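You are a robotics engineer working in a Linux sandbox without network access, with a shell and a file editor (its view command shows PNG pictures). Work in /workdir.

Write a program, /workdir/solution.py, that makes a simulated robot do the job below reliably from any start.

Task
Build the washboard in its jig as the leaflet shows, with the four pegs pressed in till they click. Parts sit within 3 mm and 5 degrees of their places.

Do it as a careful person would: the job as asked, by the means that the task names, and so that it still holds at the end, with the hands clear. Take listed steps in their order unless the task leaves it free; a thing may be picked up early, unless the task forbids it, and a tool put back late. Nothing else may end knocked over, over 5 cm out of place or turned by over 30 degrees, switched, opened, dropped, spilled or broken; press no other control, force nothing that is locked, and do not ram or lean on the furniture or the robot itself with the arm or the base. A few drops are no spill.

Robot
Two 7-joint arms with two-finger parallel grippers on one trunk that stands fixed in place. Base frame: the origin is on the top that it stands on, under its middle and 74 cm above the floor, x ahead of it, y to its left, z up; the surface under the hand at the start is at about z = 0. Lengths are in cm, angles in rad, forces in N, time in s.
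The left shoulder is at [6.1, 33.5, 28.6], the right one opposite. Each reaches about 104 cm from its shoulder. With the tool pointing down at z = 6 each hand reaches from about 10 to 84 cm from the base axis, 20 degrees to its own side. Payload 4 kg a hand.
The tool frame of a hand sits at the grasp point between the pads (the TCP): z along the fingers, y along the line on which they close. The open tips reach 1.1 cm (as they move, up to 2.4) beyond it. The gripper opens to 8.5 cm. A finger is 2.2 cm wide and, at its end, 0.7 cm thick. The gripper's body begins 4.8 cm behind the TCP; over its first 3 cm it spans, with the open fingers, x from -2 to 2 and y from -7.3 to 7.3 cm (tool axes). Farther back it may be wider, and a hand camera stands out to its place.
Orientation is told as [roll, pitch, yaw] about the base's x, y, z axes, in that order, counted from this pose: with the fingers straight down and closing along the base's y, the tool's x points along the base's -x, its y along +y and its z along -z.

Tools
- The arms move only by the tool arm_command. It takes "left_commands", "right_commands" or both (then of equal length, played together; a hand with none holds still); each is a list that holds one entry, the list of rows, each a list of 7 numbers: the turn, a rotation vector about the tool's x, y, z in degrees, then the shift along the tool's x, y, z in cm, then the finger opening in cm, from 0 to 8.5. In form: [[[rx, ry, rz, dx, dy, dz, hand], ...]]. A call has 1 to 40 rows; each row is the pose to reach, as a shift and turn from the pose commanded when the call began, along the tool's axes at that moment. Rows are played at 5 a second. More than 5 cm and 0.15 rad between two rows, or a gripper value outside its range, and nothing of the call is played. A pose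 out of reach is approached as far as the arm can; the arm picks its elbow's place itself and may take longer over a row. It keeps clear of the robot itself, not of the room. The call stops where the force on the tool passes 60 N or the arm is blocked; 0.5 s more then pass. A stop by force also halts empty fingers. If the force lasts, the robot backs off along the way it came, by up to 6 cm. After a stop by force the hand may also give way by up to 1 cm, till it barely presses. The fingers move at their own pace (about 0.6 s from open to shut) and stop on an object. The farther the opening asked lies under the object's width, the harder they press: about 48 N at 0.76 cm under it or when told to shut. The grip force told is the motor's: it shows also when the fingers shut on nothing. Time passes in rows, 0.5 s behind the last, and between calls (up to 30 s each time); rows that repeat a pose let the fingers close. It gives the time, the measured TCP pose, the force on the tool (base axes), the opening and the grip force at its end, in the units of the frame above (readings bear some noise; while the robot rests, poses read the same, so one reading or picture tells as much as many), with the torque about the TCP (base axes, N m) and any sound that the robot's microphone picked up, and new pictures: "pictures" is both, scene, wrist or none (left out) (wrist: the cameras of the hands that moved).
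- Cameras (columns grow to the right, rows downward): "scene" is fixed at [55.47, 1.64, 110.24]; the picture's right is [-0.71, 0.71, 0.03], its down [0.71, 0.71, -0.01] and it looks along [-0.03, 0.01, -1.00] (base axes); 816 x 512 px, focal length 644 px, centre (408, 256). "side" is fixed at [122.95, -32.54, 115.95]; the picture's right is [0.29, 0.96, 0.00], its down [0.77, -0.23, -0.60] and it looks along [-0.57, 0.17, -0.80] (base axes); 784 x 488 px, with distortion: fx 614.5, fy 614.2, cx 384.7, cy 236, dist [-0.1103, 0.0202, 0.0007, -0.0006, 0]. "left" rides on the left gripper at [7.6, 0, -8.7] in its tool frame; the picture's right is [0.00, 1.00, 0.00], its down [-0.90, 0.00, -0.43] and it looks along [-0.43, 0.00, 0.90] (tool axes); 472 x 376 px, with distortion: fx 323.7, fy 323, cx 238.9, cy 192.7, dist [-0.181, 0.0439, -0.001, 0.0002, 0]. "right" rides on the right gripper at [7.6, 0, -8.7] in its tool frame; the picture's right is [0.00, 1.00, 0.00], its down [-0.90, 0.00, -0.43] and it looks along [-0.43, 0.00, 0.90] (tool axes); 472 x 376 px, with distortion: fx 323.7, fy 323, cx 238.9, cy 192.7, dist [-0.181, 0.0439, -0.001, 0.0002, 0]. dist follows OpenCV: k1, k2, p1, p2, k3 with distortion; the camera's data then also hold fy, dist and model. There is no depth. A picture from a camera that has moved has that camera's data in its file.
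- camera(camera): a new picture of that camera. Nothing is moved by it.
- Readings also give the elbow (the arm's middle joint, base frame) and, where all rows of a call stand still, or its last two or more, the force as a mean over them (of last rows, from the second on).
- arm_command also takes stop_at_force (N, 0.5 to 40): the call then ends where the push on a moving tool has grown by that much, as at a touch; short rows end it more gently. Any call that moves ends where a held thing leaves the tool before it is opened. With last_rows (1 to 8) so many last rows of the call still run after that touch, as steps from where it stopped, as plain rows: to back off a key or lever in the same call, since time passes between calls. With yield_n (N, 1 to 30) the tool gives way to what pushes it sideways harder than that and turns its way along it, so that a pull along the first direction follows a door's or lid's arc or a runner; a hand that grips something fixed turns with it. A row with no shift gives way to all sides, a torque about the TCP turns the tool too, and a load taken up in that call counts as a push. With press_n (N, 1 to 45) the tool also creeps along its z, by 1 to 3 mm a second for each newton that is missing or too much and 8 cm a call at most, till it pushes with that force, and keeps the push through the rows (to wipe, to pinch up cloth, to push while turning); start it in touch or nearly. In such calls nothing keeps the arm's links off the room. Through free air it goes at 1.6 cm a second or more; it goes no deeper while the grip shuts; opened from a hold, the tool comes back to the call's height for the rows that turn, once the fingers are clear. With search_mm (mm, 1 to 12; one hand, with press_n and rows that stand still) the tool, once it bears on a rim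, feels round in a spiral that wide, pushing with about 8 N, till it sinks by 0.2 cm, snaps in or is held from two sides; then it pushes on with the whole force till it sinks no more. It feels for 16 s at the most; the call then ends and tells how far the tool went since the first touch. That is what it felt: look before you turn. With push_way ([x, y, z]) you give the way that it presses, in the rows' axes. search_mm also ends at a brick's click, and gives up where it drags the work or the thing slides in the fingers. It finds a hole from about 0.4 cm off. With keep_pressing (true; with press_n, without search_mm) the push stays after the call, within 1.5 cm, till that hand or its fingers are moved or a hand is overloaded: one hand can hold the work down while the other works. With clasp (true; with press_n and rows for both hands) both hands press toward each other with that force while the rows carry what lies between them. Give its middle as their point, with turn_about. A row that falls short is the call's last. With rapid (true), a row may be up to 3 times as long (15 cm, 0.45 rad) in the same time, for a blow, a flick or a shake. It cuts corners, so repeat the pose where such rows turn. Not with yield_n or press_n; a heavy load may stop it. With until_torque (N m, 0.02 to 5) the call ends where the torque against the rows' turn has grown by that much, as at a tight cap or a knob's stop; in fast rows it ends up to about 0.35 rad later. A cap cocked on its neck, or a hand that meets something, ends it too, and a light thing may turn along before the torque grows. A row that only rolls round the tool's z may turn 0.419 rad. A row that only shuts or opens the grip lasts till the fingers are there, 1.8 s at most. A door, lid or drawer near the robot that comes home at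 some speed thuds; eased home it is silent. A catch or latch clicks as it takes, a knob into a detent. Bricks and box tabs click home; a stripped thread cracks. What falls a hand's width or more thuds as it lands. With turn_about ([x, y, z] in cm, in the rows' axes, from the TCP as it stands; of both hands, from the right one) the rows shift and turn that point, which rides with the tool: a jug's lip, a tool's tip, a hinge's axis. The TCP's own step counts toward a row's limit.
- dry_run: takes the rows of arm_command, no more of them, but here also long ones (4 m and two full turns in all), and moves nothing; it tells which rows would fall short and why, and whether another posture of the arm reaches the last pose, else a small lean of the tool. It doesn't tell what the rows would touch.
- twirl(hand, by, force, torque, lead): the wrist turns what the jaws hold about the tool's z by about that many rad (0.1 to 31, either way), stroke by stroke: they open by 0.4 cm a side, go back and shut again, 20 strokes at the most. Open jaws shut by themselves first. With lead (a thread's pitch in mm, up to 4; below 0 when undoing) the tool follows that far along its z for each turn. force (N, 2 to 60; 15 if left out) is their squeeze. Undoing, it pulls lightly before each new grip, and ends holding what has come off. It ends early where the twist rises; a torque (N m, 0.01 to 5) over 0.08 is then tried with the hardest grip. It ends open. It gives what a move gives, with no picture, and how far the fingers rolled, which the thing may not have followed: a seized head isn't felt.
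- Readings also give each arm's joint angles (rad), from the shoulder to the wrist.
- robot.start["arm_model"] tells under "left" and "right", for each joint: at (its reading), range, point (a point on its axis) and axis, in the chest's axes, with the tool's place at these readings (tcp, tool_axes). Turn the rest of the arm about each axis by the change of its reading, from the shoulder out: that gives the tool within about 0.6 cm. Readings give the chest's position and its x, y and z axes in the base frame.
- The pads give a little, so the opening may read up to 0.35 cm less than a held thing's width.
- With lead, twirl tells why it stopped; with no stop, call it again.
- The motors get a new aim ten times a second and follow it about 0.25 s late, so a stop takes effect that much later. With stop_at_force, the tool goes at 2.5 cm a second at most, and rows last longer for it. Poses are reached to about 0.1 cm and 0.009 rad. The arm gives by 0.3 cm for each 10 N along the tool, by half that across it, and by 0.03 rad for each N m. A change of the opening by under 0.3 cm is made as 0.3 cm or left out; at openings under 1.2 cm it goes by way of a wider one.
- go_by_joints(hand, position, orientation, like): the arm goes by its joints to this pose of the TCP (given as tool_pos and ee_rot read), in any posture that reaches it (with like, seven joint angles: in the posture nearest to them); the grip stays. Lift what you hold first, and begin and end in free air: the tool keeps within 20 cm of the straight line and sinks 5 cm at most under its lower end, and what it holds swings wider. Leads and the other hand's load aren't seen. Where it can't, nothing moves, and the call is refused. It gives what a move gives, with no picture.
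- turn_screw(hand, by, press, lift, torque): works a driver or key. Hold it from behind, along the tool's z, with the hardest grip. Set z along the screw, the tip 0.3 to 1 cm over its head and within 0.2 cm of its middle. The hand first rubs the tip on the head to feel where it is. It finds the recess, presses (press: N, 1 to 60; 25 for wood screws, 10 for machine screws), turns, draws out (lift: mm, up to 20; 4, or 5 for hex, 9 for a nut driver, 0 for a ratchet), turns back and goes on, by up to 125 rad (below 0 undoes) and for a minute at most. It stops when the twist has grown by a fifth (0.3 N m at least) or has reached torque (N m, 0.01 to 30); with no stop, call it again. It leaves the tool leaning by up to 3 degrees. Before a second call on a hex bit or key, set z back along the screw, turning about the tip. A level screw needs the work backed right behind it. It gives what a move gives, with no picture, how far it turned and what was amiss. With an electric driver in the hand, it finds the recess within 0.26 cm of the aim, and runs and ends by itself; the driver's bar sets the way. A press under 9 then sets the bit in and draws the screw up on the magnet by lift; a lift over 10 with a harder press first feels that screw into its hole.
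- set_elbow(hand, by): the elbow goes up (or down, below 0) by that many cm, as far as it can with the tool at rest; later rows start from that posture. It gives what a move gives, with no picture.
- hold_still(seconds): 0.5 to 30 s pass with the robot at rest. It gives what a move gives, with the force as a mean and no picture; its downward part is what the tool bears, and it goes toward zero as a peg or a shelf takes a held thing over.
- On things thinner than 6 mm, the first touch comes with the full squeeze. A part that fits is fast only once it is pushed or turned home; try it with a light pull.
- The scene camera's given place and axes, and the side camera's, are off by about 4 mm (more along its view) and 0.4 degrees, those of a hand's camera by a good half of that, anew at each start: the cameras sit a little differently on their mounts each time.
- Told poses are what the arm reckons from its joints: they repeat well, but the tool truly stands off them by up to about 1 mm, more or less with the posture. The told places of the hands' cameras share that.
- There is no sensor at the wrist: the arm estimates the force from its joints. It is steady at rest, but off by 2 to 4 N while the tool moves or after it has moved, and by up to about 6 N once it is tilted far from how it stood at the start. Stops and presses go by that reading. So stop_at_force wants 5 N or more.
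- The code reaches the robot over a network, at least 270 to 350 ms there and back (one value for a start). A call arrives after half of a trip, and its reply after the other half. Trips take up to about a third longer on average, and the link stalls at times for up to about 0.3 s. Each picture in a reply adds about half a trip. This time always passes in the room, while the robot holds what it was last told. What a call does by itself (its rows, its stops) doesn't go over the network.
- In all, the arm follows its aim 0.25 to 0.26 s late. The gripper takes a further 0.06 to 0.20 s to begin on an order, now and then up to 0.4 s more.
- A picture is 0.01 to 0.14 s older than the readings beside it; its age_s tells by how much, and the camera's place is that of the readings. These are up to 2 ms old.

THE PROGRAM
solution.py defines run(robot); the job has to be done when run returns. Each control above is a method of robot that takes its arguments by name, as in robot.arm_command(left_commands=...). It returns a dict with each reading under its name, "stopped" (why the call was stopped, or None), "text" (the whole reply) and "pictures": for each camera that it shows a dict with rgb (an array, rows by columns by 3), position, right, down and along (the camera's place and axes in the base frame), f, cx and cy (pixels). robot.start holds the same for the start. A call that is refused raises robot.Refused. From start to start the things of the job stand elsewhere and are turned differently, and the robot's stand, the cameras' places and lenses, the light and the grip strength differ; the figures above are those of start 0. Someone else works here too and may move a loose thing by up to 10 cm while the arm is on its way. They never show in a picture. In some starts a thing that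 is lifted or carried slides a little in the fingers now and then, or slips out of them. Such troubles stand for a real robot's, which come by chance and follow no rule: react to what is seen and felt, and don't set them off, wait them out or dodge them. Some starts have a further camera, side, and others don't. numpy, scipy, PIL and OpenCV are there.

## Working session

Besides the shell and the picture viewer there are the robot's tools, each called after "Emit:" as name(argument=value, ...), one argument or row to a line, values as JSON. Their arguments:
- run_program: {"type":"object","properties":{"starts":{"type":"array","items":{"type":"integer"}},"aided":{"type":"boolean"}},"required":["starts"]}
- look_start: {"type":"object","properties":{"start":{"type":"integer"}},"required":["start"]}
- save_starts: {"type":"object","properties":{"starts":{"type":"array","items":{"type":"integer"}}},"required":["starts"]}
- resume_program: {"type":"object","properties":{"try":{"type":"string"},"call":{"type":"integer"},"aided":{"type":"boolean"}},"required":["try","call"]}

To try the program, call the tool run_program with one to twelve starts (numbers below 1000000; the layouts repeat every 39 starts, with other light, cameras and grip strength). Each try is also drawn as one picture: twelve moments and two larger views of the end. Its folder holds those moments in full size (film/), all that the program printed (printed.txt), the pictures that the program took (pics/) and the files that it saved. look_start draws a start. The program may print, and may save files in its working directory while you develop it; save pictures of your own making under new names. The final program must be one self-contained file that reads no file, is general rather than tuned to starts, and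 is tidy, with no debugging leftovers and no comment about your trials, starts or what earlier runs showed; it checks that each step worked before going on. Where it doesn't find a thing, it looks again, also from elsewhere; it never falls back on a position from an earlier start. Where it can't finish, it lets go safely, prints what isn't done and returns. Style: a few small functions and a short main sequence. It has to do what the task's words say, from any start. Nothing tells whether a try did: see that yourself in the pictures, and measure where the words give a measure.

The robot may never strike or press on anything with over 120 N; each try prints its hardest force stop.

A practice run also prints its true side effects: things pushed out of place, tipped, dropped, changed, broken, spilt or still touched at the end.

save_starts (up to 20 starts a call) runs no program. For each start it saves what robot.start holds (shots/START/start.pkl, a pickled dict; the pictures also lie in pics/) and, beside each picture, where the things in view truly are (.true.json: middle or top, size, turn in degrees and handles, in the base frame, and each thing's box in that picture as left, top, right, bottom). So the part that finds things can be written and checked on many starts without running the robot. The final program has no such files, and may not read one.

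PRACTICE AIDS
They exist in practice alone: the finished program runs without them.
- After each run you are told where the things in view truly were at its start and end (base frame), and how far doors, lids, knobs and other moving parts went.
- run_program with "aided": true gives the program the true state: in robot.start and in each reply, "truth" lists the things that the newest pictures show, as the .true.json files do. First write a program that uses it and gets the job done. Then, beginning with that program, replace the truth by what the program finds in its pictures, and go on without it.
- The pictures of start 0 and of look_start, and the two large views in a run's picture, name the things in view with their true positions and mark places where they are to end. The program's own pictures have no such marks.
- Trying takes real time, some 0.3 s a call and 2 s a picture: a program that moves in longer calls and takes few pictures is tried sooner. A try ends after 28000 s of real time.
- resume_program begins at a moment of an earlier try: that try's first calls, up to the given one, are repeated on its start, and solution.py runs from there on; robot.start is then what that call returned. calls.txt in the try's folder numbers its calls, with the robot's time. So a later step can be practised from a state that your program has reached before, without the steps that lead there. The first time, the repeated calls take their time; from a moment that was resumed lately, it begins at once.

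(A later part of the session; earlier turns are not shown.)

```bash
cd /workdir; cat src/30_camera.py src/40_arm.py
```

```text
# ---------------------------------------------------------------- pictures


class View:
    """A picture, the camera that took it, and the boxes of the fingers in it."""

    def __init__(self, picture, mount=np.eye(4), tool=None, fingers=()):
        self.rgb = cv2.GaussianBlur(picture["rgb"].astype(np.float32), (0, 0), 0.6)
        axes = np.array([picture["right"], picture["down"], picture["along"]]).T
        self.told = frame(picture["position"], Rotation.from_matrix(axes).as_matrix())
        self.pose = self.told @ mount
        self.focal = np.array([picture["f"], picture.get("fy", picture["f"])])
        self.centre = np.array([picture["cx"], picture["cy"]])
        self.distortion = np.array(picture.get("dist", np.zeros(5)), float)
        self.tool, self.fingers = tool, list(fingers)

    @property
    def eye(self):
        return self.pose[:3, 3]

    def lens(self, points):
        """The pixels of points that are given in the camera's frame."""
        depth = np.maximum(points[..., 2], norm(points[..., :2], axis=-1) / 3 + 0.01)
        x, y = points[..., 0] / depth, points[..., 1] / depth
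        k1, k2, p1, p2, k3 = self.distortion
        r = np.minimum(x * x + y * y, 2)
        gain = 1 + r * (k1 + r * (k2 + r * k3))
        bent = [x * gain + 2 * p1 * x * y + p2 * (r + 2 * x * x), y * gain + p1 * (r + 2 * y * y) + 2 * p2 * x * y]
        return np.stack(bent, axis=-1) * self.focal + self.centre

    def pixels(self, points):
        return self.lens(apply(inv(self.pose), points))

    def rays(self, pixels):
        lens = np.array([[self.focal[0], 0, self.centre[0]], [0, self.focal[1], self.centre[1]], [0, 0, 1]])
        flat = cv2.undistortPoints(np.reshape(pixels, (-1, 1, 2)).astype(float), lens, self.distortion)[:, 0]
        return np.c_[flat, np.ones(len(flat))] @ self.pose[:3, :3].T

    def on_plane(self, pixels, z):
        rays = self.rays(pixels)
        return self.eye + rays * (z - self.eye[2]) / rays[:, 2:]

    def shows(self, points, boxes=()):
        """Which points lie in the picture and behind neither a finger nor one of the boxes."""
        pixels = self.pixels(points)
        inside = ((pixels > 3) & (pixels < np.array(self.rgb.shape[1::-1]) - 4)).all(1)
        inside[inside] = ~hidden(self.eye, points[inside], [*self.fingers, *boxes])
        return inside

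    def tinted(self, tint, boxes):
        """A weighted sum of the log colours, less its wider mean; NaN on the picture's rim, the fingers and the boxes."""
        clear = np.pad(np.ones(np.subtract(self.rgb.shape[:2], 2), np.float32), 1)
        for one in [*self.fingers, *boxes]:
            cv2.fillConvexPoly(clear, cv2.convexHull(self.pixels(box_points([one], 4)).astype(np.int32)), 0)
        tinted = np.log(self.rgb + 8) @ np.float32(tint)
        mean = cv2.blur(tinted * clear, (151, 151)) / (cv2.blur(clear, (151, 151)) + 1e-6)
        return np.where(clear > 0, tinted - mean, np.nan)


def sample(image, pixels):
    """The image at pixels, which come as an array of rows by columns by 2."""
    pixels = pixels.astype(np.float32)
    return cv2.remap(image, pixels[..., 0], pixels[..., 1], cv2.INTER_CUBIC, borderMode=cv2.BORDER_REPLICATE)


def nearest_edges(view, edges, pose, reach):
    """For edges at a pose in the camera's frame: the nearby edges of the picture, their normals and weights."""
    pixels = view.lens(apply(pose, edges[:, 0]))
    along, darker = (view.lens(apply(pose, edges[:, 0] + 0.01 * edges[:, k])) - pixels for k in (1, 2))
    along /= norm(along, axis=1, keepdims=True) + 1e-12
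    normals = along[:, ::-1] * [1, -1]
    offsets = np.arange(-reach - 1.5, reach + 1.6, 0.5)
    across = pixels[:, None] + offsets[:, None] * normals[:, None]
    colours = np.mean([sample(view.rgb, across + k * along[:, None]) for k in (-1.5, 0, 1.5)], axis=0)
    change = colours[:, 2:] - colours[:, :-2]
    grey = change.mean(2)
    strength = np.sqrt(grey ** 2 + 3 * change.var(2))
    strength[np.sum(darker * normals, axis=1)[:, None] * grey > 0] = 0
    before, here, after, offsets = strength[:, :-2], strength[:, 1:-1], strength[:, 2:], offsets[2:-2]
    score = np.sqrt(here) * ((here > before) & (here >= after)) * np.exp(-0.5 * (offsets / reach) ** 2)
    best = np.arange(len(edges)), score.argmax(1)
    found = score[best] > 0
    bend = np.minimum(before[best] - 2 * here[best] + after[best], -1e-6)
    offset = offsets[best[1]] + found * 0.25 * (before[best] - after[best]) / bend
    return pixels + offset[:, None] * normals, normals, found * np.clip((here[best] - 1.5) / 8, 0, 1)


def align(sightings, poses_for, spread, start=None, reaches=(8, 4, 2, 2)):
    """Find the numbers that lay edges on those of the pictures.

    sightings are pairs of a view and edges; poses_for(numbers) gives the pose of each in its
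    camera's frame; spread is how far from 0 each number is likely to be. Returns the numbers and,
    for each, the share of the edge points that tell of it and lie on an edge of the picture.
    """
    spread = np.array(spread, float)
    numbers = np.zeros(len(spread)) if start is None else np.array(start, float)
    for reach in reaches:
        found = [nearest_edges(view, edges, pose, reach) for (view, edges), pose in zip(sightings, poses_for(numbers))]
        pixels, normals, weights = (np.concatenate(part) for part in zip(*found))

        def misses(guess):
            drawn = [view.lens(apply(pose, edges[:, 0])) for (view, edges), pose in zip(sightings, poses_for(guess))]
            return np.sum((np.concatenate(drawn) - pixels) * normals, axis=1)

        miss = misses(numbers)
        slopes = np.array([misses(numbers + 1e-3 * nudge) - miss for nudge in np.diag(spread)]).T / 1e-3
        step = np.zeros(len(spread))
        for scale in np.geomspace(reach / 2, max(0.35, reach / 8), 8):
            weighted = slopes.T * 4 * weights / (1 + ((miss + slopes @ step) / scale) ** 2) ** 2
            step = -np.linalg.solve(weighted @ slopes + np.eye(len(step)), weighted @ miss + numbers / spread)
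        numbers = numbers + step * spread
    agrees = (np.abs(miss + slopes @ step) < 0.8) * np.minimum(1, 3 * weights)
    return numbers, agrees @ slopes ** 2 / (np.sum(slopes ** 2, axis=0) + 1e-9)


def sighting(view, thing, pose, boxes):
    """The view and those edges of the thing that it shows, if the thing is at this pose."""
    edges = thing.shape.seen_from(apply(inv(pose), view.eye))
    own = [] if thing.kind == "peg" else placed(pose, thing.shape.boxes)
    return view, edges[view.shows(apply(pose, edges[:, 0]), [*boxes, *own])]


def fit(views, thing, spread, boxes=(), pivot=None, start=np.zeros(6), reaches=(8, 4, 2, 2), play=0.0):
    """The thing's pose near its last one, and how well the pictures bear it out, from 0 to 1.

    spread is how far it may have shifted along and turned about the axes of pivot, or its own;
    play is how far each camera may be from its place.
    """
    pivot = thing.pose if pivot is None else pivot
    rest, cameras = inv(pivot) @ thing.pose, [inv(view.pose) @ pivot for view in views]
    plays = np.full(2 * len(views) if play else 0, play)
    numbers = np.r_[start, 0 * plays]
    for stage in (reaches[:1], reaches[1:]):
        sightings = [sighting(view, thing, pivot @ twist(numbers[:6]) @ rest, boxes) for view in views]
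        used = [k for k, (_, edges) in enumerate(sightings) if len(edges) >= 12]
        if not used:
            return thing.pose, 0.0

        def poses_for(guess):
            moved = twist(guess[:6]) @ rest
            return [shift(*guess[6 + 2 * k:8 + 2 * k]) @ cameras[k] @ moved for k in used]

        numbers, support = align([sightings[k] for k in used], poses_for, np.r_[spread, plays], numbers, stage)
    return pivot @ twist(numbers[:6]) @ rest, support[:3][np.array(spread[:3]) >= 0.5 * max(spread[:3])].min()


def best_of(fits):
    return max(fits, key=lambda result: result[1])


def refit(views, thing, spread, boxes, pivot=None, starts=()):
    """Like fit, but it looks farther off only if the pictures do not clearly show the thing near its last pose."""
    fits = [fit(views, thing, np.divide(spread, 3), boxes, pivot, reaches=(2.5, 2, 2))]
    if fits[0][1] < 0.65:
        fits += [fit(views, thing, spread, boxes, pivot, np.array(start, float)) for start in (np.zeros(6), *starts)]
    pose, support = best_of(fits)
    return (pose, support) if support > fits[0][1] + 0.1 else fits[0]


def calibrate(arm, views, things):
    """Find how the hand's camera sits, from its own finger pads and from things that several views show."""
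    def poses(numbers):
        return [thing.pose @ twist(six) for thing, six in zip(things, numbers[6:].reshape(-1, 6))]

    def in_cameras(numbers):
        mount, moved = twist(numbers[:6]), poses(numbers)
        return [inv(arm.camera @ mount), *(inv(view.told @ mount) @ moved[k] for view, k in pairs)]

    pads = View(arm.robot.start["pictures"][arm.hand]), PADS.edges
    boxes = [one for thing in things for one in thing.boxes()]
    spread = np.concatenate([[0.25] * 3, [0.005] * 3, *(thing.spread for thing in things)])
    numbers = np.r_[untwist(arm.mount), np.zeros(6 * len(things))]
    pairs = list(product(views, range(len(things))))
    for reaches in ((5, 3), (2, 2)) if things else ((16, 12, 8, 4, 2, 2),):
        seen = {(view, k): sighting(view, things[k], poses(numbers)[k], boxes) for view, k in pairs}
        pairs = [pair for pair in pairs if len(seen[pair][1]) >= 12]
        numbers, _ = align([pads, *(seen[pair] for pair in pairs)], in_cameras, spread, numbers, reaches)
        arm.mount = twist(numbers[:6])
        for view in views:
            view.pose = view.told @ arm.mount


# ---------------------------------------------------------------- arms

DOWN = frame(axes=np.diag([-1.0, 1.0, -1.0]))   # the tool at roll, pitch and yaw 0
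OPEN = 8.5
CARRY = 8.0                                     # loads go this high over the table, in case they slide in the fingers


def tip_reach(opening):
    """How far the finger tips reach beyond the TCP."""
    return np.interp(opening, [0, 2.5, 4.5, 6.5, 8.5], [2.4, 2.33, 2.12, 1.72, 1.1])


def finger_boxes(opening):
    """What the fingers hide from the hand's camera, in the tool's frame."""
    tip, half = tip_reach(opening), opening / 2
    return [box((0, side * y, z), size) for side in (-1, 1) for y, z, size in (
        (half + 0.35, tip - 1.9, (1.15, 0.45, 2.0)), (half + 1.0, tip - 2.3, (0.95, 0.45, 1.8)),
        (half + 1.9, tip - 5.6, (1.9, 1.9, 2.1)))]


def hand_balls(opening):
    """Balls (x, y, z, radius) that stand for the fingers and for the rest of the hand, in the tool's frame."""
    tip, half = tip_reach(opening), opening / 2
    finger = [(x, half + y, tip - z, 0.04) for x in np.linspace(-1.1, 1.1, 5)
              for y, z in ((0, 0), (0.7, 0), (0, 0.7), (1.3, 0.7), (0, 1.5), (1.3, 1.5))]
    finger += [(x, half + 0.65, tip - z, 0.7) for x in (-0.5, 0.5) for z in (2.2, 3.2)]
    finger += [(x, y, z, 1.0) for x in (-0.8, 0.8) for y, z in (
        (half + 1.0, tip - 4.5), (half + 2.2, tip - 4.8), (3.2 + 0.7 * half, tip - 6.5), (5.4 + 0.25 * half, -6.8))]
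    body = [(0, 0, -6.9, 2.1), (-4.2, 0, -10, 2.6), (8, 0, -10, 2.5), (6, -2.5, -15, 3), (6, 2.5, -15, 3)]
    body += [(0, 0, -z, 4.3 if z < 20 else 5.5) for z in (11, 15, 19, 23, 27, 31)]
    return np.r_[finger, np.multiply(finger, [1, -1, 1, 1])], np.array(body)


class Arm:
    """One arm: its readings, its reach and its plain moves."""

    def __init__(self, robot, hand):
        self.robot, self.hand, self.reply = robot, hand, robot.start
        self.aim, self.opening = self.pose, OPEN
        self.camera = inv(self.pose) @ View(robot.start["pictures"][hand]).told
        self.mount = np.eye(4)               # the camera's true pose in its told one
        self.load, self.hold = None, None    # what is in the hand, and its pose in the tool's frame
        self.width = 0.0                     # of the load, between the fingers
        model = robot.start["arm_model"][hand]
        shoulder, elbow, wrist = np.array(model["point"])[[1, 3, 5]]
        self.shoulder = shoulder + robot.start["chest position"]
        self.lengths = norm(elbow - shoulder), norm(wrist - elbow), norm(model["tcp"] - wrist)
        self.signs, turned = [], np.eye(3)
        for axis, angle in zip(model["axis"], model["at"]):
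            straight = turned.T @ axis
            self.signs.append(np.sign(straight.sum()))
            turned = turned @ turn(*straight * angle)[:3, :3]

    def reading(self, name):
        return self.reply[f"{self.hand}_{name}"]

    @property
    def pose(self):
        return frame(self.reading("tool_pos"), Rotation.from_euler("xyz", self.reading("ee_rot")).as_matrix()) @ DOWN

    @property
    def gap(self):
        return self.reading("finger_gap")

    def posture(self, poses):
        """For an array of tool poses, with the elbow up: joint angles, elbow, wrist, and room left in the joints."""
        upper, fore, hand = self.lengths
        wrist = poses[:, :3, 3] - hand * poses[:, :3, 2]
        out = wrist - self.shoulder
        span, bearing = norm(out, axis=1), np.arctan2(out[:, 1], out[:, 0])
        bend = np.arccos(np.clip((span ** 2 - upper ** 2 - fore ** 2) / (2 * upper * fore), -1, 1))
        lean = np.arccos(out[:, 2] / span) - np.arctan2(fore * np.sin(bend), upper + fore * np.cos(bend))
        elbow = self.shoulder + Rotation.from_euler("ZY", np.c_[bearing, lean]).apply(upper * UP)
        rest = Rotation.from_euler("ZY", np.c_[bearing, lean + bend]).inv().as_matrix() @ poses[:, :3, :3]
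        roll, flex = np.arctan2(rest[:, 1, 2], rest[:, 0, 2]), np.arccos(np.clip(rest[:, 2, 2], -1, 1))
        spin = np.arctan2(-rest[:, 2, 1], rest[:, 2, 0])
        room = np.min([(upper + fore - 0.9 - span) / 10, (span - 30) / 10, 1.9 - np.abs(roll),
                       flex - 0.35, 1.97 - flex, 2.8 - np.abs(spin)], axis=0)
        return np.c_[bearing, lean, 0 * lean, bend, roll, flex, spin] * self.signs, elbow, wrist, room

    def drawn_in(self, poses):
        """The poses, with those beyond the arm's reach moved level toward the shoulder."""
        upper, fore, hand = self.lengths
        out = poses[:, :3, 3] - hand * poses[:, :3, 2] - self.shoulder
        radius = norm(out[:, :2], axis=1)
        limit = np.sqrt(np.maximum((upper + fore - 1.0) ** 2 - out[:, 2] ** 2, 1)) - 0.6 * np.maximum(out[:, 2] - 27, 0)
        poses = poses.copy()
        poses[:, :2, 3] -= out[:, :2] * np.maximum(0, 1 - limit / radius)[:, None]
        return poses

    def raised(self, pose, by):
        return self.drawn_in((shift(z=by) @ pose)[None])[0]

    def clearance(self, poses, opening, boxes, carried=np.zeros((0, 3))):
        """For an array of tool poses: how near hand, arm and carried points come to the boxes."""
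        _, elbow, wrist, _ = self.posture(poses)
        links = np.stack([elbow + (end - elbow) * k for end in (wrist, self.shoulder) for k in (0.2, 0.4, 0.6, 0.8)], 1)
        free = gaps(links, 5, boxes)
        for balls in filter(len, (*hand_balls(opening), np.pad(carried, ((0, 0), (0, 1))))):
            centres = balls[:, :3] @ poses[:, :3, :3].transpose(0, 2, 1) + poses[:, None, :3, 3]
            free = np.minimum(free, gaps(centres, balls[:, 3], boxes))
        return free

    def play(self, poses, **options):
        """Run through the poses; True if nothing stopped the arm."""
        for first in range(0, len(poses), 24):
            changes = [untwist(inv(self.aim) @ pose) for pose in poses[first:first + 24]]
            rows = [[*np.degrees(six[3:]).tolist(), *six[:3].tolist(), min(float(self.opening), OPEN)] for six in changes]
            self.reply = self.robot.arm_command(**{f"{self.hand}_commands": [rows]}, **options)
            done = not self.reply["stopped"] and "out of reach" not in self.reply["text"]
            self.aim = poses[first:first + 24][-1] if done and "press_n" not in options else self.pose
            if self.load:
                self.load.pose = self.pose @ self.hold
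                if self.gap < min(0.7, self.width / 2):
                    lost, self.load = self.load, None
                    raise Stuck(f"the {lost.kind} slipped out of the hand", lost)
            if not done:
                return False
        return True

    def arrive(self, poses):
        """Run through poses in free air, and learn from where the arm ends how its aim lies."""
        turned = np.cumsum([angle_between(a, b) for a, b in zip([self.aim, *poses], poses)])
        for stretch in np.split(np.array([*poses, poses[-1]]), np.flatnonzero(np.diff(turned // 1.0)) + 1):
            if not self.play(stretch):
                raise Stuck(f"the {self.hand} arm was stopped on its way: {self.reply['stopped'] or 'out of reach'}")
            if turned[-1] > 0.3 and abs(self.reading("joint angles")[2]) > 0.3:     # turning the hand lowers the elbow
                self.reply = self.robot.set_elbow(hand=self.hand, by=15)
        error = untwist(inv(self.aim) @ self.pose)
        self.aim = self.aim @ twist(error * (1 if norm(error[:3]) > 0.2 else 0.4))

    def go(self, pose, step=2.5):
        self.arrive(line(self.aim, pose, step))

    def rise_to(self, height):
        self.play(line(self.aim, self.raised(self.aim, max(0, height - self.aim[2, 3])), 2.5))

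    def load_boxes(self):
        return placed(self.hold, self.load.shape.boxes) if self.load else []

    def way_to(self, pose, boxes):
        return route(self, self.aim, pose, boxes, max(self.gap, self.opening), self.load_boxes())

    def travel(self, pose, boxes):
        poses = self.way_to(pose, boxes)
        if poses is None:
            raise Stuck(f"the {self.hand} arm has no free way")
        self.arrive(poses)

    def feel(self, pose, force, step=0.12):
        """Move gently to the pose; True if it met no such force."""
        return self.play(line(self.aim, pose, step), stop_at_force=force)

    def settle(self, pose, tips):
        """Hover at the pose, with the tips (points in the tool's frame) as exactly over their places as may be.

        The arm leaves out very small steps, so each correction is made by way of a larger one.
        """
        places, aim = apply(pose, tips), pose
        about = frame(places.mean(0))
        levers = np.cross(UP, places - places.mean(0))
        for tolerance in np.linspace(0.02, 0.05, 7):
            if not self.play([*line(self.aim, about @ level(0, 0, 0.5, 0.03) @ inv(about) @ aim, 2), aim, aim]):
                raise Stuck(f"the {self.hand} arm was stopped over its place")
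            miss = (places - apply(self.pose, tips)) * [1, 1, 0]
            if norm(miss, axis=1).max() < tolerance:
                return
            yaw = np.sum(levers * miss) / (np.sum(levers ** 2) + 20)
            aim = about @ level(*0.7 * miss.mean(0), 0.7 * yaw) @ inv(about) @ aim

    def set_opening(self, opening):
        self.opening = opening
        self.play([self.aim] * 3)

    def go_by_joints(self, pose):
        angles = Rotation.from_matrix((pose @ DOWN)[:3, :3]).as_euler("xyz")
        self.reply = self.robot.go_by_joints(hand=self.hand, position=pose[:3, 3].tolist(), orientation=angles.tolist(),
                                             like=self.posture(pose[None])[0][0].tolist())
        self.aim = self.pose
        self.go(pose)

    def look(self, at_load=False):
        picture = self.robot.camera(camera=self.hand)["pictures"][self.hand]
        tool = View(picture).told @ inv(self.camera)
        in_front = [*finger_boxes(self.gap), *([] if at_load else self.load_boxes())]
        return View(picture, self.mount, tool, placed(tool, in_front))

    def looking_at(self, point, axes, away):
        """The tool pose with these axes that has the point in the middle of the picture, so far away."""
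        camera = frame(axes=axes[:3, :3]) @ self.camera
        return frame(point - away * camera[:3, 2] - camera[:3, 3], axes[:3, :3])


def lean_and_yaw(pose):
    lean = swing(-UP, pose[:3, 2])
    return lean, heading(turn(*-lean) @ pose @ DOWN)


def arch(start, end, height, winding):
    """Poses that rise to a height, cross over while they turn the given way round, and come down."""
    (lean, yaw), (end_lean, end_yaw) = lean_and_yaw(start), lean_and_yaw(end)
    spin = wrap(end_yaw - yaw) + 2 * np.pi * winding
    top, end_top = shift(z=height - start[2, 3]) @ start, shift(z=height - end[2, 3]) @ end
    count = int(max(distance(top, end_top) / 2.5, (abs(spin) + norm(end_lean - lean)) / 0.13)) + 1
    across = [frame(top[:3, 3] + k * (end_top - top)[:3, 3]) @ turn(*lean + k * (end_lean - lean))
              @ turn(z=yaw + k * spin) @ DOWN for k in np.linspace(0, 1, count + 1)[1:]]
    return np.array([*line(start, top, 2.5), *across, *line(end_top, end, 2.5)])


def route(arm, start, end, boxes, opening, load=(), margins=(1.5, 0.5, 0.2)):
    """A free way from one tool pose to another, as low as may be; None if there is none.

    load is the boxes of what the hand carries, in the tool's frame.
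    """
    carried = box_points(load)
    lowest = max(start[2, 3], end[2, 3])
    if len(carried) and norm((end - start)[:2, 3]) > 9:
        lowest = max(lowest, start[2, 3] + CARRY - apply(start, carried)[:, 2].min())
    heights = [*np.arange(lowest, max(lowest, 42) + 1, 3), *np.arange(lowest - 5, 22, -5)]
    spin = wrap(lean_and_yaw(end)[1] - lean_and_yaw(start)[1])
    for margin, height, winding in product(margins, heights, (0, -np.sign(spin))):
        poses = arm.drawn_in(arch(start, end, height, winding))
        poses[-1] = end
        if arm.posture(poses)[3].min() < min(0, arm.posture(start[None])[3][0]) - 0.1:
            continue
        from_ends = np.minimum(*(norm(poses[:, :3, 3] - pose[:3, 3], axis=1) for pose in (start, end)))
        if np.all(arm.clearance(poses, opening, boxes, carried) > np.minimum(margin, 0.25 * from_ends - 0.3)):
            return [pose for a, b in zip([start, *poses], poses) for pose in line(a, b, 4.5, 0.14)]
    return None
```

```bash
cd /workdir; cat src/50_find.py src/60_bench.py
```

```text
# ---------------------------------------------------------------- finding things

WHOLE_TABLE = (45, -5), (40, 50)                # its middle and half its size
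CELL = 1 / 3                                    # of the maps that things are looked for in
DARK, BRIGHT, RED, PALE = (-1, 0, 0), (1, 0, 0), (1, -1, 0), (-1, 1, 0)   # weights of log red, green and blue
GREY, PLUM = (-1, 0, 1), (0.3, -1.3, 1)


def ring(inner, outer, z, counts, x=0.0, y=0.0):
    """Pairs of points, one on an inner and one on an outer rectangle."""
    pairs = []
    for side in (-1, 1):
        pairs += [((x + k, y + side * inner[1], z), (x + k, y + side * outer[1], z))
                  for k in np.linspace(-inner[0], inner[0], counts[0] + 2)[1:-1]]
        pairs += [((x + side * inner[0], y + k, z), (x + side * outer[0], y + k, z))
                  for k in np.linspace(-inner[1], inner[1], counts[1] + 2)[1:-1]]
    return pairs


def cue(tint, contrast, share, *pairs):
    """In each pair of points the first has more of the tint, by about the contrast, in this share of the views."""
    return tint, contrast, share, np.concatenate(pairs).astype(float)


def tray_look(least, half_x, half_y, counts):
    rim = ring((half_x - 0.6, half_y - 0.6), (half_x + 0.6, half_y + 0.6), 0.6, counts)
    return Look(least, [0], 120, [cue(PALE, 0.1, 0.5, rim)])


# How a thing looks from above: the least merit of a find, the heights and the number of headings to try,
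# the cues, and the thing's pose in the level frame that the cues are given in.
Look = namedtuple("Look", "least heights headings cues lie", defaults=[np.eye(4)])
UNDER = np.array([0, 0.9, 2, 3.2])              # how high what a fallen part lies on may be
LABELS = [((x, 3, 1), (x, -3, 1)) for x in (-16.8, -16, -15.2, -14.4, 14.8, 15.6, 16.4, 17.2)]
SHEET = [ring((19.5, 0), (23, 6), z, (count, 1), y=z / 2 - 9.4) for z, count in ((8, 0), (16, 0), (24, 6))]
LEG_CUES = [cue(DARK, 0.9, 0.5, *(ring((0.2, 0.25), (1.15, 1.2), 1, (1, 1), x) for x in MORTISES))]
RAIL_CUES = [cue(DARK, 0.7, 0.6, ring((0, 0), (0.55, 0.55), RAIL_END, (1, 1))),
             cue(RED, 0.15, 0.9, *(ring((0.3, 0.3), (2.6, 2.6), z, (1, 1)) for z in (-4.4, 0.6, 5.6)))]
HEAD_CUES = [cue(tint, contrast, 0.6, ring((0.5, 0.5), (1.5, 1.5), 0, (3, 3))) for tint, contrast in ((DARK, 0.35), (PLUM, 0.1))]
LAID_OUT = {
    "jig": Look(0.25, [0], 180, [cue(DARK, 0.5, 0.5, ring((18.2, 3.2), (19.8, 4.8), 0.5, (10, 4)), LABELS)]),
    "leaflet": Look(0.15, [0], 90, [cue(GREY, 0.4, 0.8, ring((19.5, 8.2), (22.5, 11.2), 0, (8, 4)), *SHEET)]),
    "leg": Look(0.4, [1.8], 240, LEG_CUES),
    "rail": Look(0.22, [9.4], 1, RAIL_CUES),
    "head board": Look(0.25, [7.3], 72, [cue(RED, 0.4, 0.5, *(ring((2.4, 0), (3.8, 2.5), z, (3, 1)) for z in (-2.3, 1.7, 5.7)))]),
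    "ribbed panel": Look(0.18, [7.3], 72, [cue(GREY, 0.3, 0.8, *(ring((5.5, 0), (7, 2.5), z, (4, 1)) for z in (-2.3, 1.7, 5.7)))]),
    "rail tray": tray_look(0.18, 6.5, 12, (6, 10)),
    "leg tray": tray_look(0.15, 18.5, 6, (14, 5)),
    "panel tray": tray_look(0.18, 7.5, 8.5, (7, 8)),
}
FALLEN = {
    "leg": [Look(0.36, 1 + UNDER, 240, LEG_CUES)],
    "rail": [Look(0.22, RAIL_END + UNDER, 1, RAIL_CUES),
             Look(0.36, 1.2 + UNDER, 72, [cue(BRIGHT, 0.2, 0.5, ring((7, 0.8), (7.2, 1.7), 1.2, (8, 0)))], turn(y=np.pi / 2))],
    "head board": [Look(0.36, 0.3 + UNDER, 72, [cue(RED, 0.4, 0.5, ring((2.3, 5.8), (3.7, 7.2), 0.3, (3, 6)))], turn(x=np.pi / 2))],
    "ribbed panel": [Look(0.36, 0.3 + UNDER, 72, [cue(GREY, 0.4, 0.5, ring((5.3, 5.6), (6.9, 7.3), 0.3, (5, 5)))], turn(x=np.pi / 2))],
    "peg": [Look(0.3, [0.8, 1.7, 2.9], 1, HEAD_CUES, shift(z=-PEG_HALF / 2))],
}
PEG_ON_TOP = FALLEN["peg"][0]._replace(heights=[19])


def tint_map(views, tinted, points, share):
    """The tint that a share of the views has at a grid of points; NaN where none shows them."""
    layers = np.sort([sample(image, view.pixels(points)) for view, image in zip(views, tinted)], axis=0)
    rank = np.maximum(np.isfinite(layers).sum(0, keepdims=True) - 1, 0) * (1 - share)
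    return np.mean([np.take_along_axis(layers, k.astype(int), 0)[0] for k in (rank, rank + 0.5)], axis=0)


def scan(views, look, middle, half, masks, count):
    """For each height of a look: the poses in a rectangle of the table that best have it, with scores from 0 to 1."""
    yaws = np.arange(look.headings) * 2 * np.pi / look.headings
    corner, (rows, columns) = np.subtract(middle[:2], half), (int(2 * size / CELL) for size in half)
    tints = [[view.tinted(tint, masks) / contrast for view in views] for tint, contrast, _, _ in look.cues]
    for height in look.heights:
        scores = np.zeros((len(yaws), rows, columns), np.float32)
        for tinted, (_, _, share, pairs) in zip(tints, look.cues):
            margin = int(norm(pairs[..., :2], axis=-1).max() / CELL) + 2
            ground = corner + CELL * (np.dstack(np.indices((rows + 2 * margin, columns + 2 * margin))) - margin)
            for z in np.unique(pairs[..., 2]):
                plane = tint_map(views, tinted, np.dstack([ground, np.full(ground.shape[:2], height + z)]), share)
                for yaw, score in zip(yaws, scores):
                    for ends in np.rint(apply(turn(z=yaw), pairs[pairs[:, 0, 2] == z])[..., :2] / CELL).astype(int) + margin:
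                        more, less = (plane[i:i + rows, j:j + columns] for i, j in ends)
                        score += np.fmin(np.fmax(more - less, 0), 1) / (len(pairs) * len(look.cues))
        best = scores.max(0)
        peaks = np.argwhere(best == cv2.dilate(best, np.ones((9, 9))))
        for i, j in peaks[np.argsort(-best[tuple(peaks.T)])[:count]]:
            yield level(*corner + CELL * np.array([i, j]), height, yaws[scores[:, i, j].argmax()]) @ look.lie, best[i, j]


SWAYS = [shift(y=y + 6.5 * lean) @ turn(lean, 0, yaw) for y, lean, yaw in product((-1.2, 0, 1.2), (-0.04, 0.04), (-0.15, 0, 0.15))]
RIBS = [shift(count * RIB) for count in (-2, -1, 1, 2)]
TILTS = [turn(*0.2 * axis) for axis in (*np.eye(3), *-np.eye(3))]
CHANGES = {   # by kind, and whether it has fallen: the changes of a pose that a fit does not find by itself
    ("leaflet", False): [shift(y=y) for y in (-1.5, 1.5)],
    ("leg", False): [shift(z=-0.8), *(shift(z=-0.3) @ turn(roll) for roll in (-0.25, 0.25))],
    ("rail", False): [turn(z=k * np.pi / 6) for k in range(1, 6)],
    ("head board", False): SWAYS,
    ("ribbed panel", False): SWAYS + RIBS,
    ("leg", True): [*TILTS, turn(y=-0.1), turn(y=0.1), shift(z=-0.8), shift(z=0.8)],
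    ("rail", True): [*TILTS, shift(z=-1.5), shift(z=1.5), *(turn(z=k * np.pi / 6) for k in range(1, 6))],
    ("head board", True): [*TILTS, shift(y=-0.8), shift(y=0.8)],
    ("ribbed panel", True): [*TILTS, shift(y=-0.8), shift(y=0.8), turn(y=np.pi / 2), *RIBS],
}


def best_fit(views, thing, boxes):
    """The best fit near the thing's last pose, or near those that its likely changes lead to."""
    changes = [np.eye(4), *CHANGES.get((thing.kind, thing.fallen), [])]
    best = thing.pose, 0.0
    for _ in range(3):
        start = best[0]
        best = best_of([best, *(fit(views, Thing(thing.kind, start @ change), thing.spread, boxes) for change in changes)])
        if best[1] < 0.15 or (distance(best[0], start) < 0.3 and angle_between(best[0], start) < 0.1):
            break
    return best


def apart(a, b):
    return norm((a.pose - b.pose)[:3, 3] * [1, 1, 0.5]) > 1.6


def confirm(views, guesses, known, count):
    """So many of the guesses, the surest first, as far as the edges in the pictures bear them out.

    A guess is a thing, its score in units of the least merit, and how likely its place is. Pegs are
    too small for this: they are taken on their score.
    """
    finds = []
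    for thing, score, odds in sorted(guesses, key=lambda guess: -guess[1] * guess[2])[:8 + 4 * count]:
        if score < 1 or (len(finds) >= count and score * odds < finds[count - 1][0]):
            continue
        thing.pose, support = (thing.pose, 1) if thing.kind == "peg" else best_fit(views, thing, known)
        merit = score * odds * support
        if score * support > 1 and all(apart(thing, other) or merit > rival for rival, other in finds):
            finds = sorted([(merit, thing), *(find for find in finds if apart(thing, find[1]))], key=lambda find: -find[0])
    return [thing for _, thing in finds[:count]]


def head_of(pose):
    return apply(pose, PEG_HALF / 2 * UP)


def peg_pose(head, slant, yaw):
    return frame(head) @ turn(z=yaw) @ turn(y=slant) @ shift(z=-PEG_HALF / 2)


def at_rest(pose, boxes):
    """A peg's pose set plumb or level if it nearly is, and with its head on what is under it.

    Of a plumb peg the pictures show only the head: if that is high, the peg stands on its shank.
    """
    head, slant = head_of(pose), np.arccos(np.clip(pose[2, 2], -1, 1))
    column = head * [1, 1, 0] + np.arange(0, head[2], 0.02)[:, None] * UP
    ground = column[gaps(column[:, None], 0, boxes) < 0, 2].max(initial=0)
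    if min(slant, np.pi - slant) < 0.3:
        slant = np.pi * (max(ground, head[2] - PEG_HALF / 2) < 1.9)
    elif abs(slant - np.pi / 2) < 0.08:
        slant = np.pi / 2
    radii, heights = np.array([Peg.radii[3:], Peg.heights[3:]])
    resting = ground + np.max(radii * np.sin(slant) - (heights - PEG_HALF / 2) * np.cos(slant))
    head[2] = resting if abs(resting - head[2]) < 0.7 else head[2]
    return peg_pose(head, slant, np.arctan2(pose[1, 2], pose[0, 2]))


def peg_at(views, near, boxes):
    """The pose of a peg whose head is near this point, and how well the pictures bear it out."""
    slants = [(0, 0), (np.pi, 0), *((np.pi / 2, k * np.pi / 6) for k in range(12)), *((2.2, k * np.pi / 4) for k in range(8))]

    def fit_from(pose, spread, pivot=None):
        return fit(views, Thing("peg", pose), spread, boxes, pivot, reaches=(8, 5, 3, 2, 2), play=0.05)

    def fits_at(head):
        return [fit_from(peg_pose(head, *way), (0.4, 0.4, 0.4, 0.2, 0.2, 0.001)) for way in slants]

    look = Look(0, np.maximum(near[2] + np.array([-1, 0, 1]), 0.6), 1, HEAD_CUES)
    best = best_of([one for spot, _ in scan(views, look, near, (2.5, 2.5), [], 1) for one in fits_at(spot[:3, 3])])
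    pose, support = best_of([best, *fits_at(head_of(best[0]))])
    pose = at_rest(pose, boxes)
    return fit_from(pose, (0.4, 0.4, 0.001, 0.001, 0.001, 0.03), frame(head_of(pose)))[0], support


# ---------------------------------------------------------------- the bench

TABLE = box((50, 0, -10), (200, 200, 10))
COUNTS = {"leg": 2, "rail": 4, "peg": 4}           # of all other kinds there is one
TRAYS = {"rail tray": "rail", "panel tray": "ribbed panel", "leg tray": "leg"}   # and what is on its side toward -x
LOOKOUTS = ((42, 36, 40, -1.57, 0), (66, 28, 36, np.pi, 0.45), (62, 10, 36, np.pi, 0.3), (46, 8, 38, 1.4, 0),
            (30, 20, 40, np.pi, 0))                # x, y, z, yaw and tilt of the left tool; the right one mirrors them
AROUND = [turn(z=yaw) for yaw in np.arange(24) * np.pi / 12]
IN_HAND = np.array([0.4, 0.06, 0.4, 0.01, 0.05, 0.01])   # how far a load may have moved, along and about the tool's axes
BORNE_OUT = 0.4                                    # the least support of a measurement


def bears_out(pose, support, before):
    """Whether to believe a measurement; less will do if it shows no change."""
    return support > BORNE_OUT or (support > BORNE_OUT / 2 and distance(pose, before) < 0.12)


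class Bench:
    """The arms and all that is known of the things on the table."""

    def __init__(self, robot):
        self.robot = robot
        self.arms = [Arm(robot, "left"), Arm(robot, "right")]
        self.things = []
        self.leads = {}      # by kind: places to look near
        self.refuted = []    # things that turned out not to be there
        self.hints = []      # things as they would be if they had slipped into their seat
        self.tried = []      # tool poses at which a part was to be taken: if it is still there, others are better

    def all(self, kind, built=None):
        return [thing for thing in self.things if thing.kind == kind and built in (None, thing.built)]

    def missing(self, kind):
        return COUNTS.get(kind, 1) - len(self.all(kind))

    def forget(self, thing):
        self.things.remove(thing)
        self.leads[thing.kind] = [thing.pose[:3, 3], *self.leads.get(thing.kind, [])[-1:]]

    def boxes(self, *but):
        """The boxes of all things on the table but these, which may also be given by their kind."""
        but = [*but, *(arm.load for arm in self.arms)]
        return [one for thing in self.things if thing not in but and thing.kind not in but for one in thing.boxes()]

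    def solids(self, arm, *but):
        """What the arm has to keep clear of, once the other one is at rest."""
        other, = (self.lookout(one, 0) for one in self.arms if one is not arm)
        return [TABLE, box(other[:3, 3] + 20 * UP, (8, 6, 22)), *self.boxes(*but)]

    def free(self, arm, poses):
        """At which of the poses the arm and its load are well clear of everything."""
        return arm.clearance(poses, max(arm.gap, arm.opening), self.solids(arm), box_points(arm.load_boxes())) > 1.2

    @staticmethod
    def lookout(arm, number, aside=0.0):
        """A pose high over the table; the first is where the arm rests."""
        x, y, z, yaw, tilt = LOOKOUTS[number]
        side = np.sign(arm.shoulder[1])
        return level(x - 4 * aside, side * (y + 6 * aside), z, side * (yaw + 0.4 * aside)) @ DOWN @ turn(y=tilt)

    def wake(self):
        """Raise both arms and bring them to rest in the posture that all later moves start from."""
        for arm in self.arms:
            calibrate(arm, [], [])
            arm.rise_to(38)
        for arm in self.arms:
            arm.go_by_joints(self.lookout(arm, 0))

    def rest(self, arm):
        if distance(arm.aim, self.lookout(arm, 0)) > 1:
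            arm.travel(self.lookout(arm, 0), self.solids(arm))

    def travel(self, arm, pose):
        """Take the arm to the pose clear of everything, with the other arm out of the way."""
        for other in self.arms:
            if other is not arm:
                self.rest(other)
        arm.travel(pose, self.solids(arm))

    def views_from(self, arm, poses):
        """Pictures from the poses, or from higher up where something is near; some may be out of reach."""
        views = []
        for pose in poses:
            tries = np.array([arm.raised(pose, by) for by in (0, 3, 6, 10)])
            free = self.free(arm, tries)
            if free.any() and arm.way_to(tries[free][0], self.solids(arm)):
                self.travel(arm, tries[free][0])
                views.append(arm.look())
        return views

    def look_over(self, arm, pose, height):
        """Two pictures from above a tool pose, one from each side."""
        across = pose[:3, 1] * [1, 1, 0] / norm(pose[:2, 1])
        sides = [arm.raised(frame(side * across) @ pose, height) for side in (-4, 4)]
        return self.views_from(arm, sorted(sides, key=lambda side: distance(side, arm.aim)))

    def look_closely(self, arms, point, nearest, *but):
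        """Three pictures of a point, side by side, from where a hand has the best view of it past all things but these."""
        around, boxes, options = point + np.r_[np.eye(3), -np.eye(2, 3)], self.boxes(*but), []
        for arm in arms:
            arm.opening = 0 if arm.load else OPEN
            for way, tilt, farther in product(AROUND[::2], (0, 0.45), (0, 5, 11)):
                middle = arm.looking_at(point, way @ DOWN @ turn(y=tilt), nearest + farther)
                poses = np.array([middle @ shift(y=y) for y in (-5, 0, 5)])
                room = arm.posture(poses)[3].min()
                if room > 0 and self.free(arm, poses).all():
                    hid = np.mean([hidden(eye, around, boxes) for eye in (poses @ arm.camera)[:, :3, 3]])
                    effort = distance(arm.aim, middle) / 200 + angle_between(arm.aim, middle) / 30
                    options.append((hid + farther / 30 + tilt / 3 + effort - min(room, 0.4), arm, poses))
        return self.views_from(*min(options, key=lambda option: option[0])[1:]) if options else []

    def measure(self, views, thing, spread=None, pivot=None):
        """Correct the pose of a thing that has hardly moved; True if the pictures bear it out."""
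        pose, support = refit(views, thing, thing.spread if spread is None else spread, self.boxes(thing), pivot)
        seen = bears_out(pose, support, thing.pose)
        if seen:
            thing.pose = pose
        return seen

    def measure_load(self, arm, freedom=1.0):
        """Correct how the load sits in the hand; True if a picture bears it out."""
        view = arm.look(at_load=True)
        arm.load.pose = view.tool @ arm.hold
        pivot = level(*apply(view.tool, (0, 0, 1.8)), heading(view.tool @ turn(z=np.pi / 2)) - np.pi / 2)
        spread = IN_HAND * freedom * [0.2 if arm.load.kind == "peg" else 1, 1, 1, 1, 1, 1]
        far = {"rail": 5.0, "peg": 0.5}.get(arm.load.kind, 2.0) * spread[2] / IN_HAND[2]
        slides = [(0, 0, -by, 0, 0, 0) for by in np.arange(0.4, far, 0.4)]
        swings = [(0, 0, 0, 0, by * spread[4], 0) for by in (-8, -5, -2.5, 2.5, 5, 8)]
        pose, support = refit([view], arm.load, spread, self.boxes(), pivot, slides + swings)
        seen = bears_out(pose, support, arm.load.pose)
        if seen:
            arm.load.pose, arm.hold = pose, inv(view.tool) @ pose
        return seen


# ---------------------------------------------------------------- taking stock


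def guesses(bench, views, kind, anyhow):
    """Where things of a kind may be, as confirm() takes them; anyhow, if they may have fallen."""
    looks = [(LAID_OUT[kind], False, bench.boxes(*TRAYS))] if kind in LAID_OUT else []
    looks += [(look, True, bench.boxes("jig", *TRAYS)) for look in FALLEN.get(kind, []) if anyhow]
    regions = [(place, (12, 12) if kind in TRAYS else (25, 25), 1.0) for place in bench.leads.get(kind, [])]
    regions += [] if kind in TRAYS else [(*WHOLE_TABLE, 0.6)]
    found = [(Thing(kind, hint.pose, True), 2.2, 1.0) for hint in bench.hints if hint.kind == kind != "peg"]
    for (look, fallen, masks), (middle, half, odds) in product(looks, regions):
        found += [(Thing(kind, pose, fallen), score / look.least, odds)
                  for pose, score in scan(views, look, middle, half, masks, 10)]
    if kind == "peg" and bench.hints[0].kind == "peg":
        found += [(Thing(kind, pose, True), score / PEG_ON_TOP.least, 0.8)
                  for pose, score in scan(views, PEG_ON_TOP, bench.all("jig")[0].pose[:3, 3], (18, 18), [], 6)]
    return [(thing, score, odds * 0.5 ** sum(not apart(thing, other) for other in bench.refuted if other.kind == kind))
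            for thing, score, odds in found if all(apart(thing, other) for other in bench.all(kind))]


def search(bench, views, kind, anyhow=False):
    """Add the things of a kind that are still missing, as far as the pictures show them, and give them."""
    count = bench.missing(kind)
    found = confirm(views, guesses(bench, views, kind, anyhow), bench.boxes(), count) if count else []
    bench.things += found
    return found


def search_tray(bench, views, kind):
    """Look for a tray under the parts that were laid out on it."""
    parts = [part.pose[:3, 3] for part in bench.all(TRAYS[kind], False) if not part.fallen]
    if parts:
        bench.leads.setdefault(kind, [np.median(parts, axis=0)])
    for tray in search(bench, views, kind):
        if apply(inv(tray.pose), bench.leads[kind][0])[0] > 0:
            tray.pose = tray.pose @ turn(z=np.pi)
        if kind == "rail tray":
            bench.leads["peg"] = [tray.pose[:3, 3]]
            bench.refuted += [Thing("peg", tray.pose @ shift(-3.2, y, 1.5)) for y in HOLDERS]    # the dark sockets


def recheck(bench, views):
    """Follow the jig with what is built in it, and forget the loose parts that are not where they were."""
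    for jig in bench.all("jig"):
        before = jig.pose
        if not bench.measure(views, jig):
            bench.forget(jig)
            if not search(bench, views, "jig"):
                bench.things.append(jig)
        for thing in bench.things:
            if thing.built:
                thing.pose = bench.all("jig")[0].pose @ inv(before) @ thing.pose
    bench.things = [thing for thing in bench.things if thing.built or thing.kind != "peg"]
    for thing in bench.things[:]:
        if not thing.built and not bench.measure(views, thing) and thing.kind in FALLEN:
            bench.forget(thing)


def survey(bench):
    """Look the table over, again from other places if need be, till all that is needed has been found."""
    kinds = ["leg", "jig", "head board", "leaflet", "rail", "ribbed panel"]
    kinds += ["peg"] * (len(bench.all("leg", True)) == 2)
    first = not bench.things
    for aside in (0, 1, -0.5):
        seen = {arm: bench.views_from(arm, [bench.lookout(arm, k, aside) for k in range(len(LOOKOUTS))]) for arm in bench.arms}
        views = sum(seen.values(), [])
        recheck(bench, views)
        for kind in kinds:
            if first and kind == "ribbed panel":
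                bench.leads[kind] = [board.pose[:3, 3] for board in bench.all("head board")]
            search(bench, views, kind, anyhow=not first or aside != 0)
            if first and kind in ("leg", "rail"):
                for arm in bench.arms:
                    calibrate(arm, seen[arm], [*bench.all("leg"), *bench.all("rail"), *bench.all("jig")])
        for kind in TRAYS:
            search_tray(bench, views, kind)
        if not any(map(bench.missing, kinds)):
            break
```

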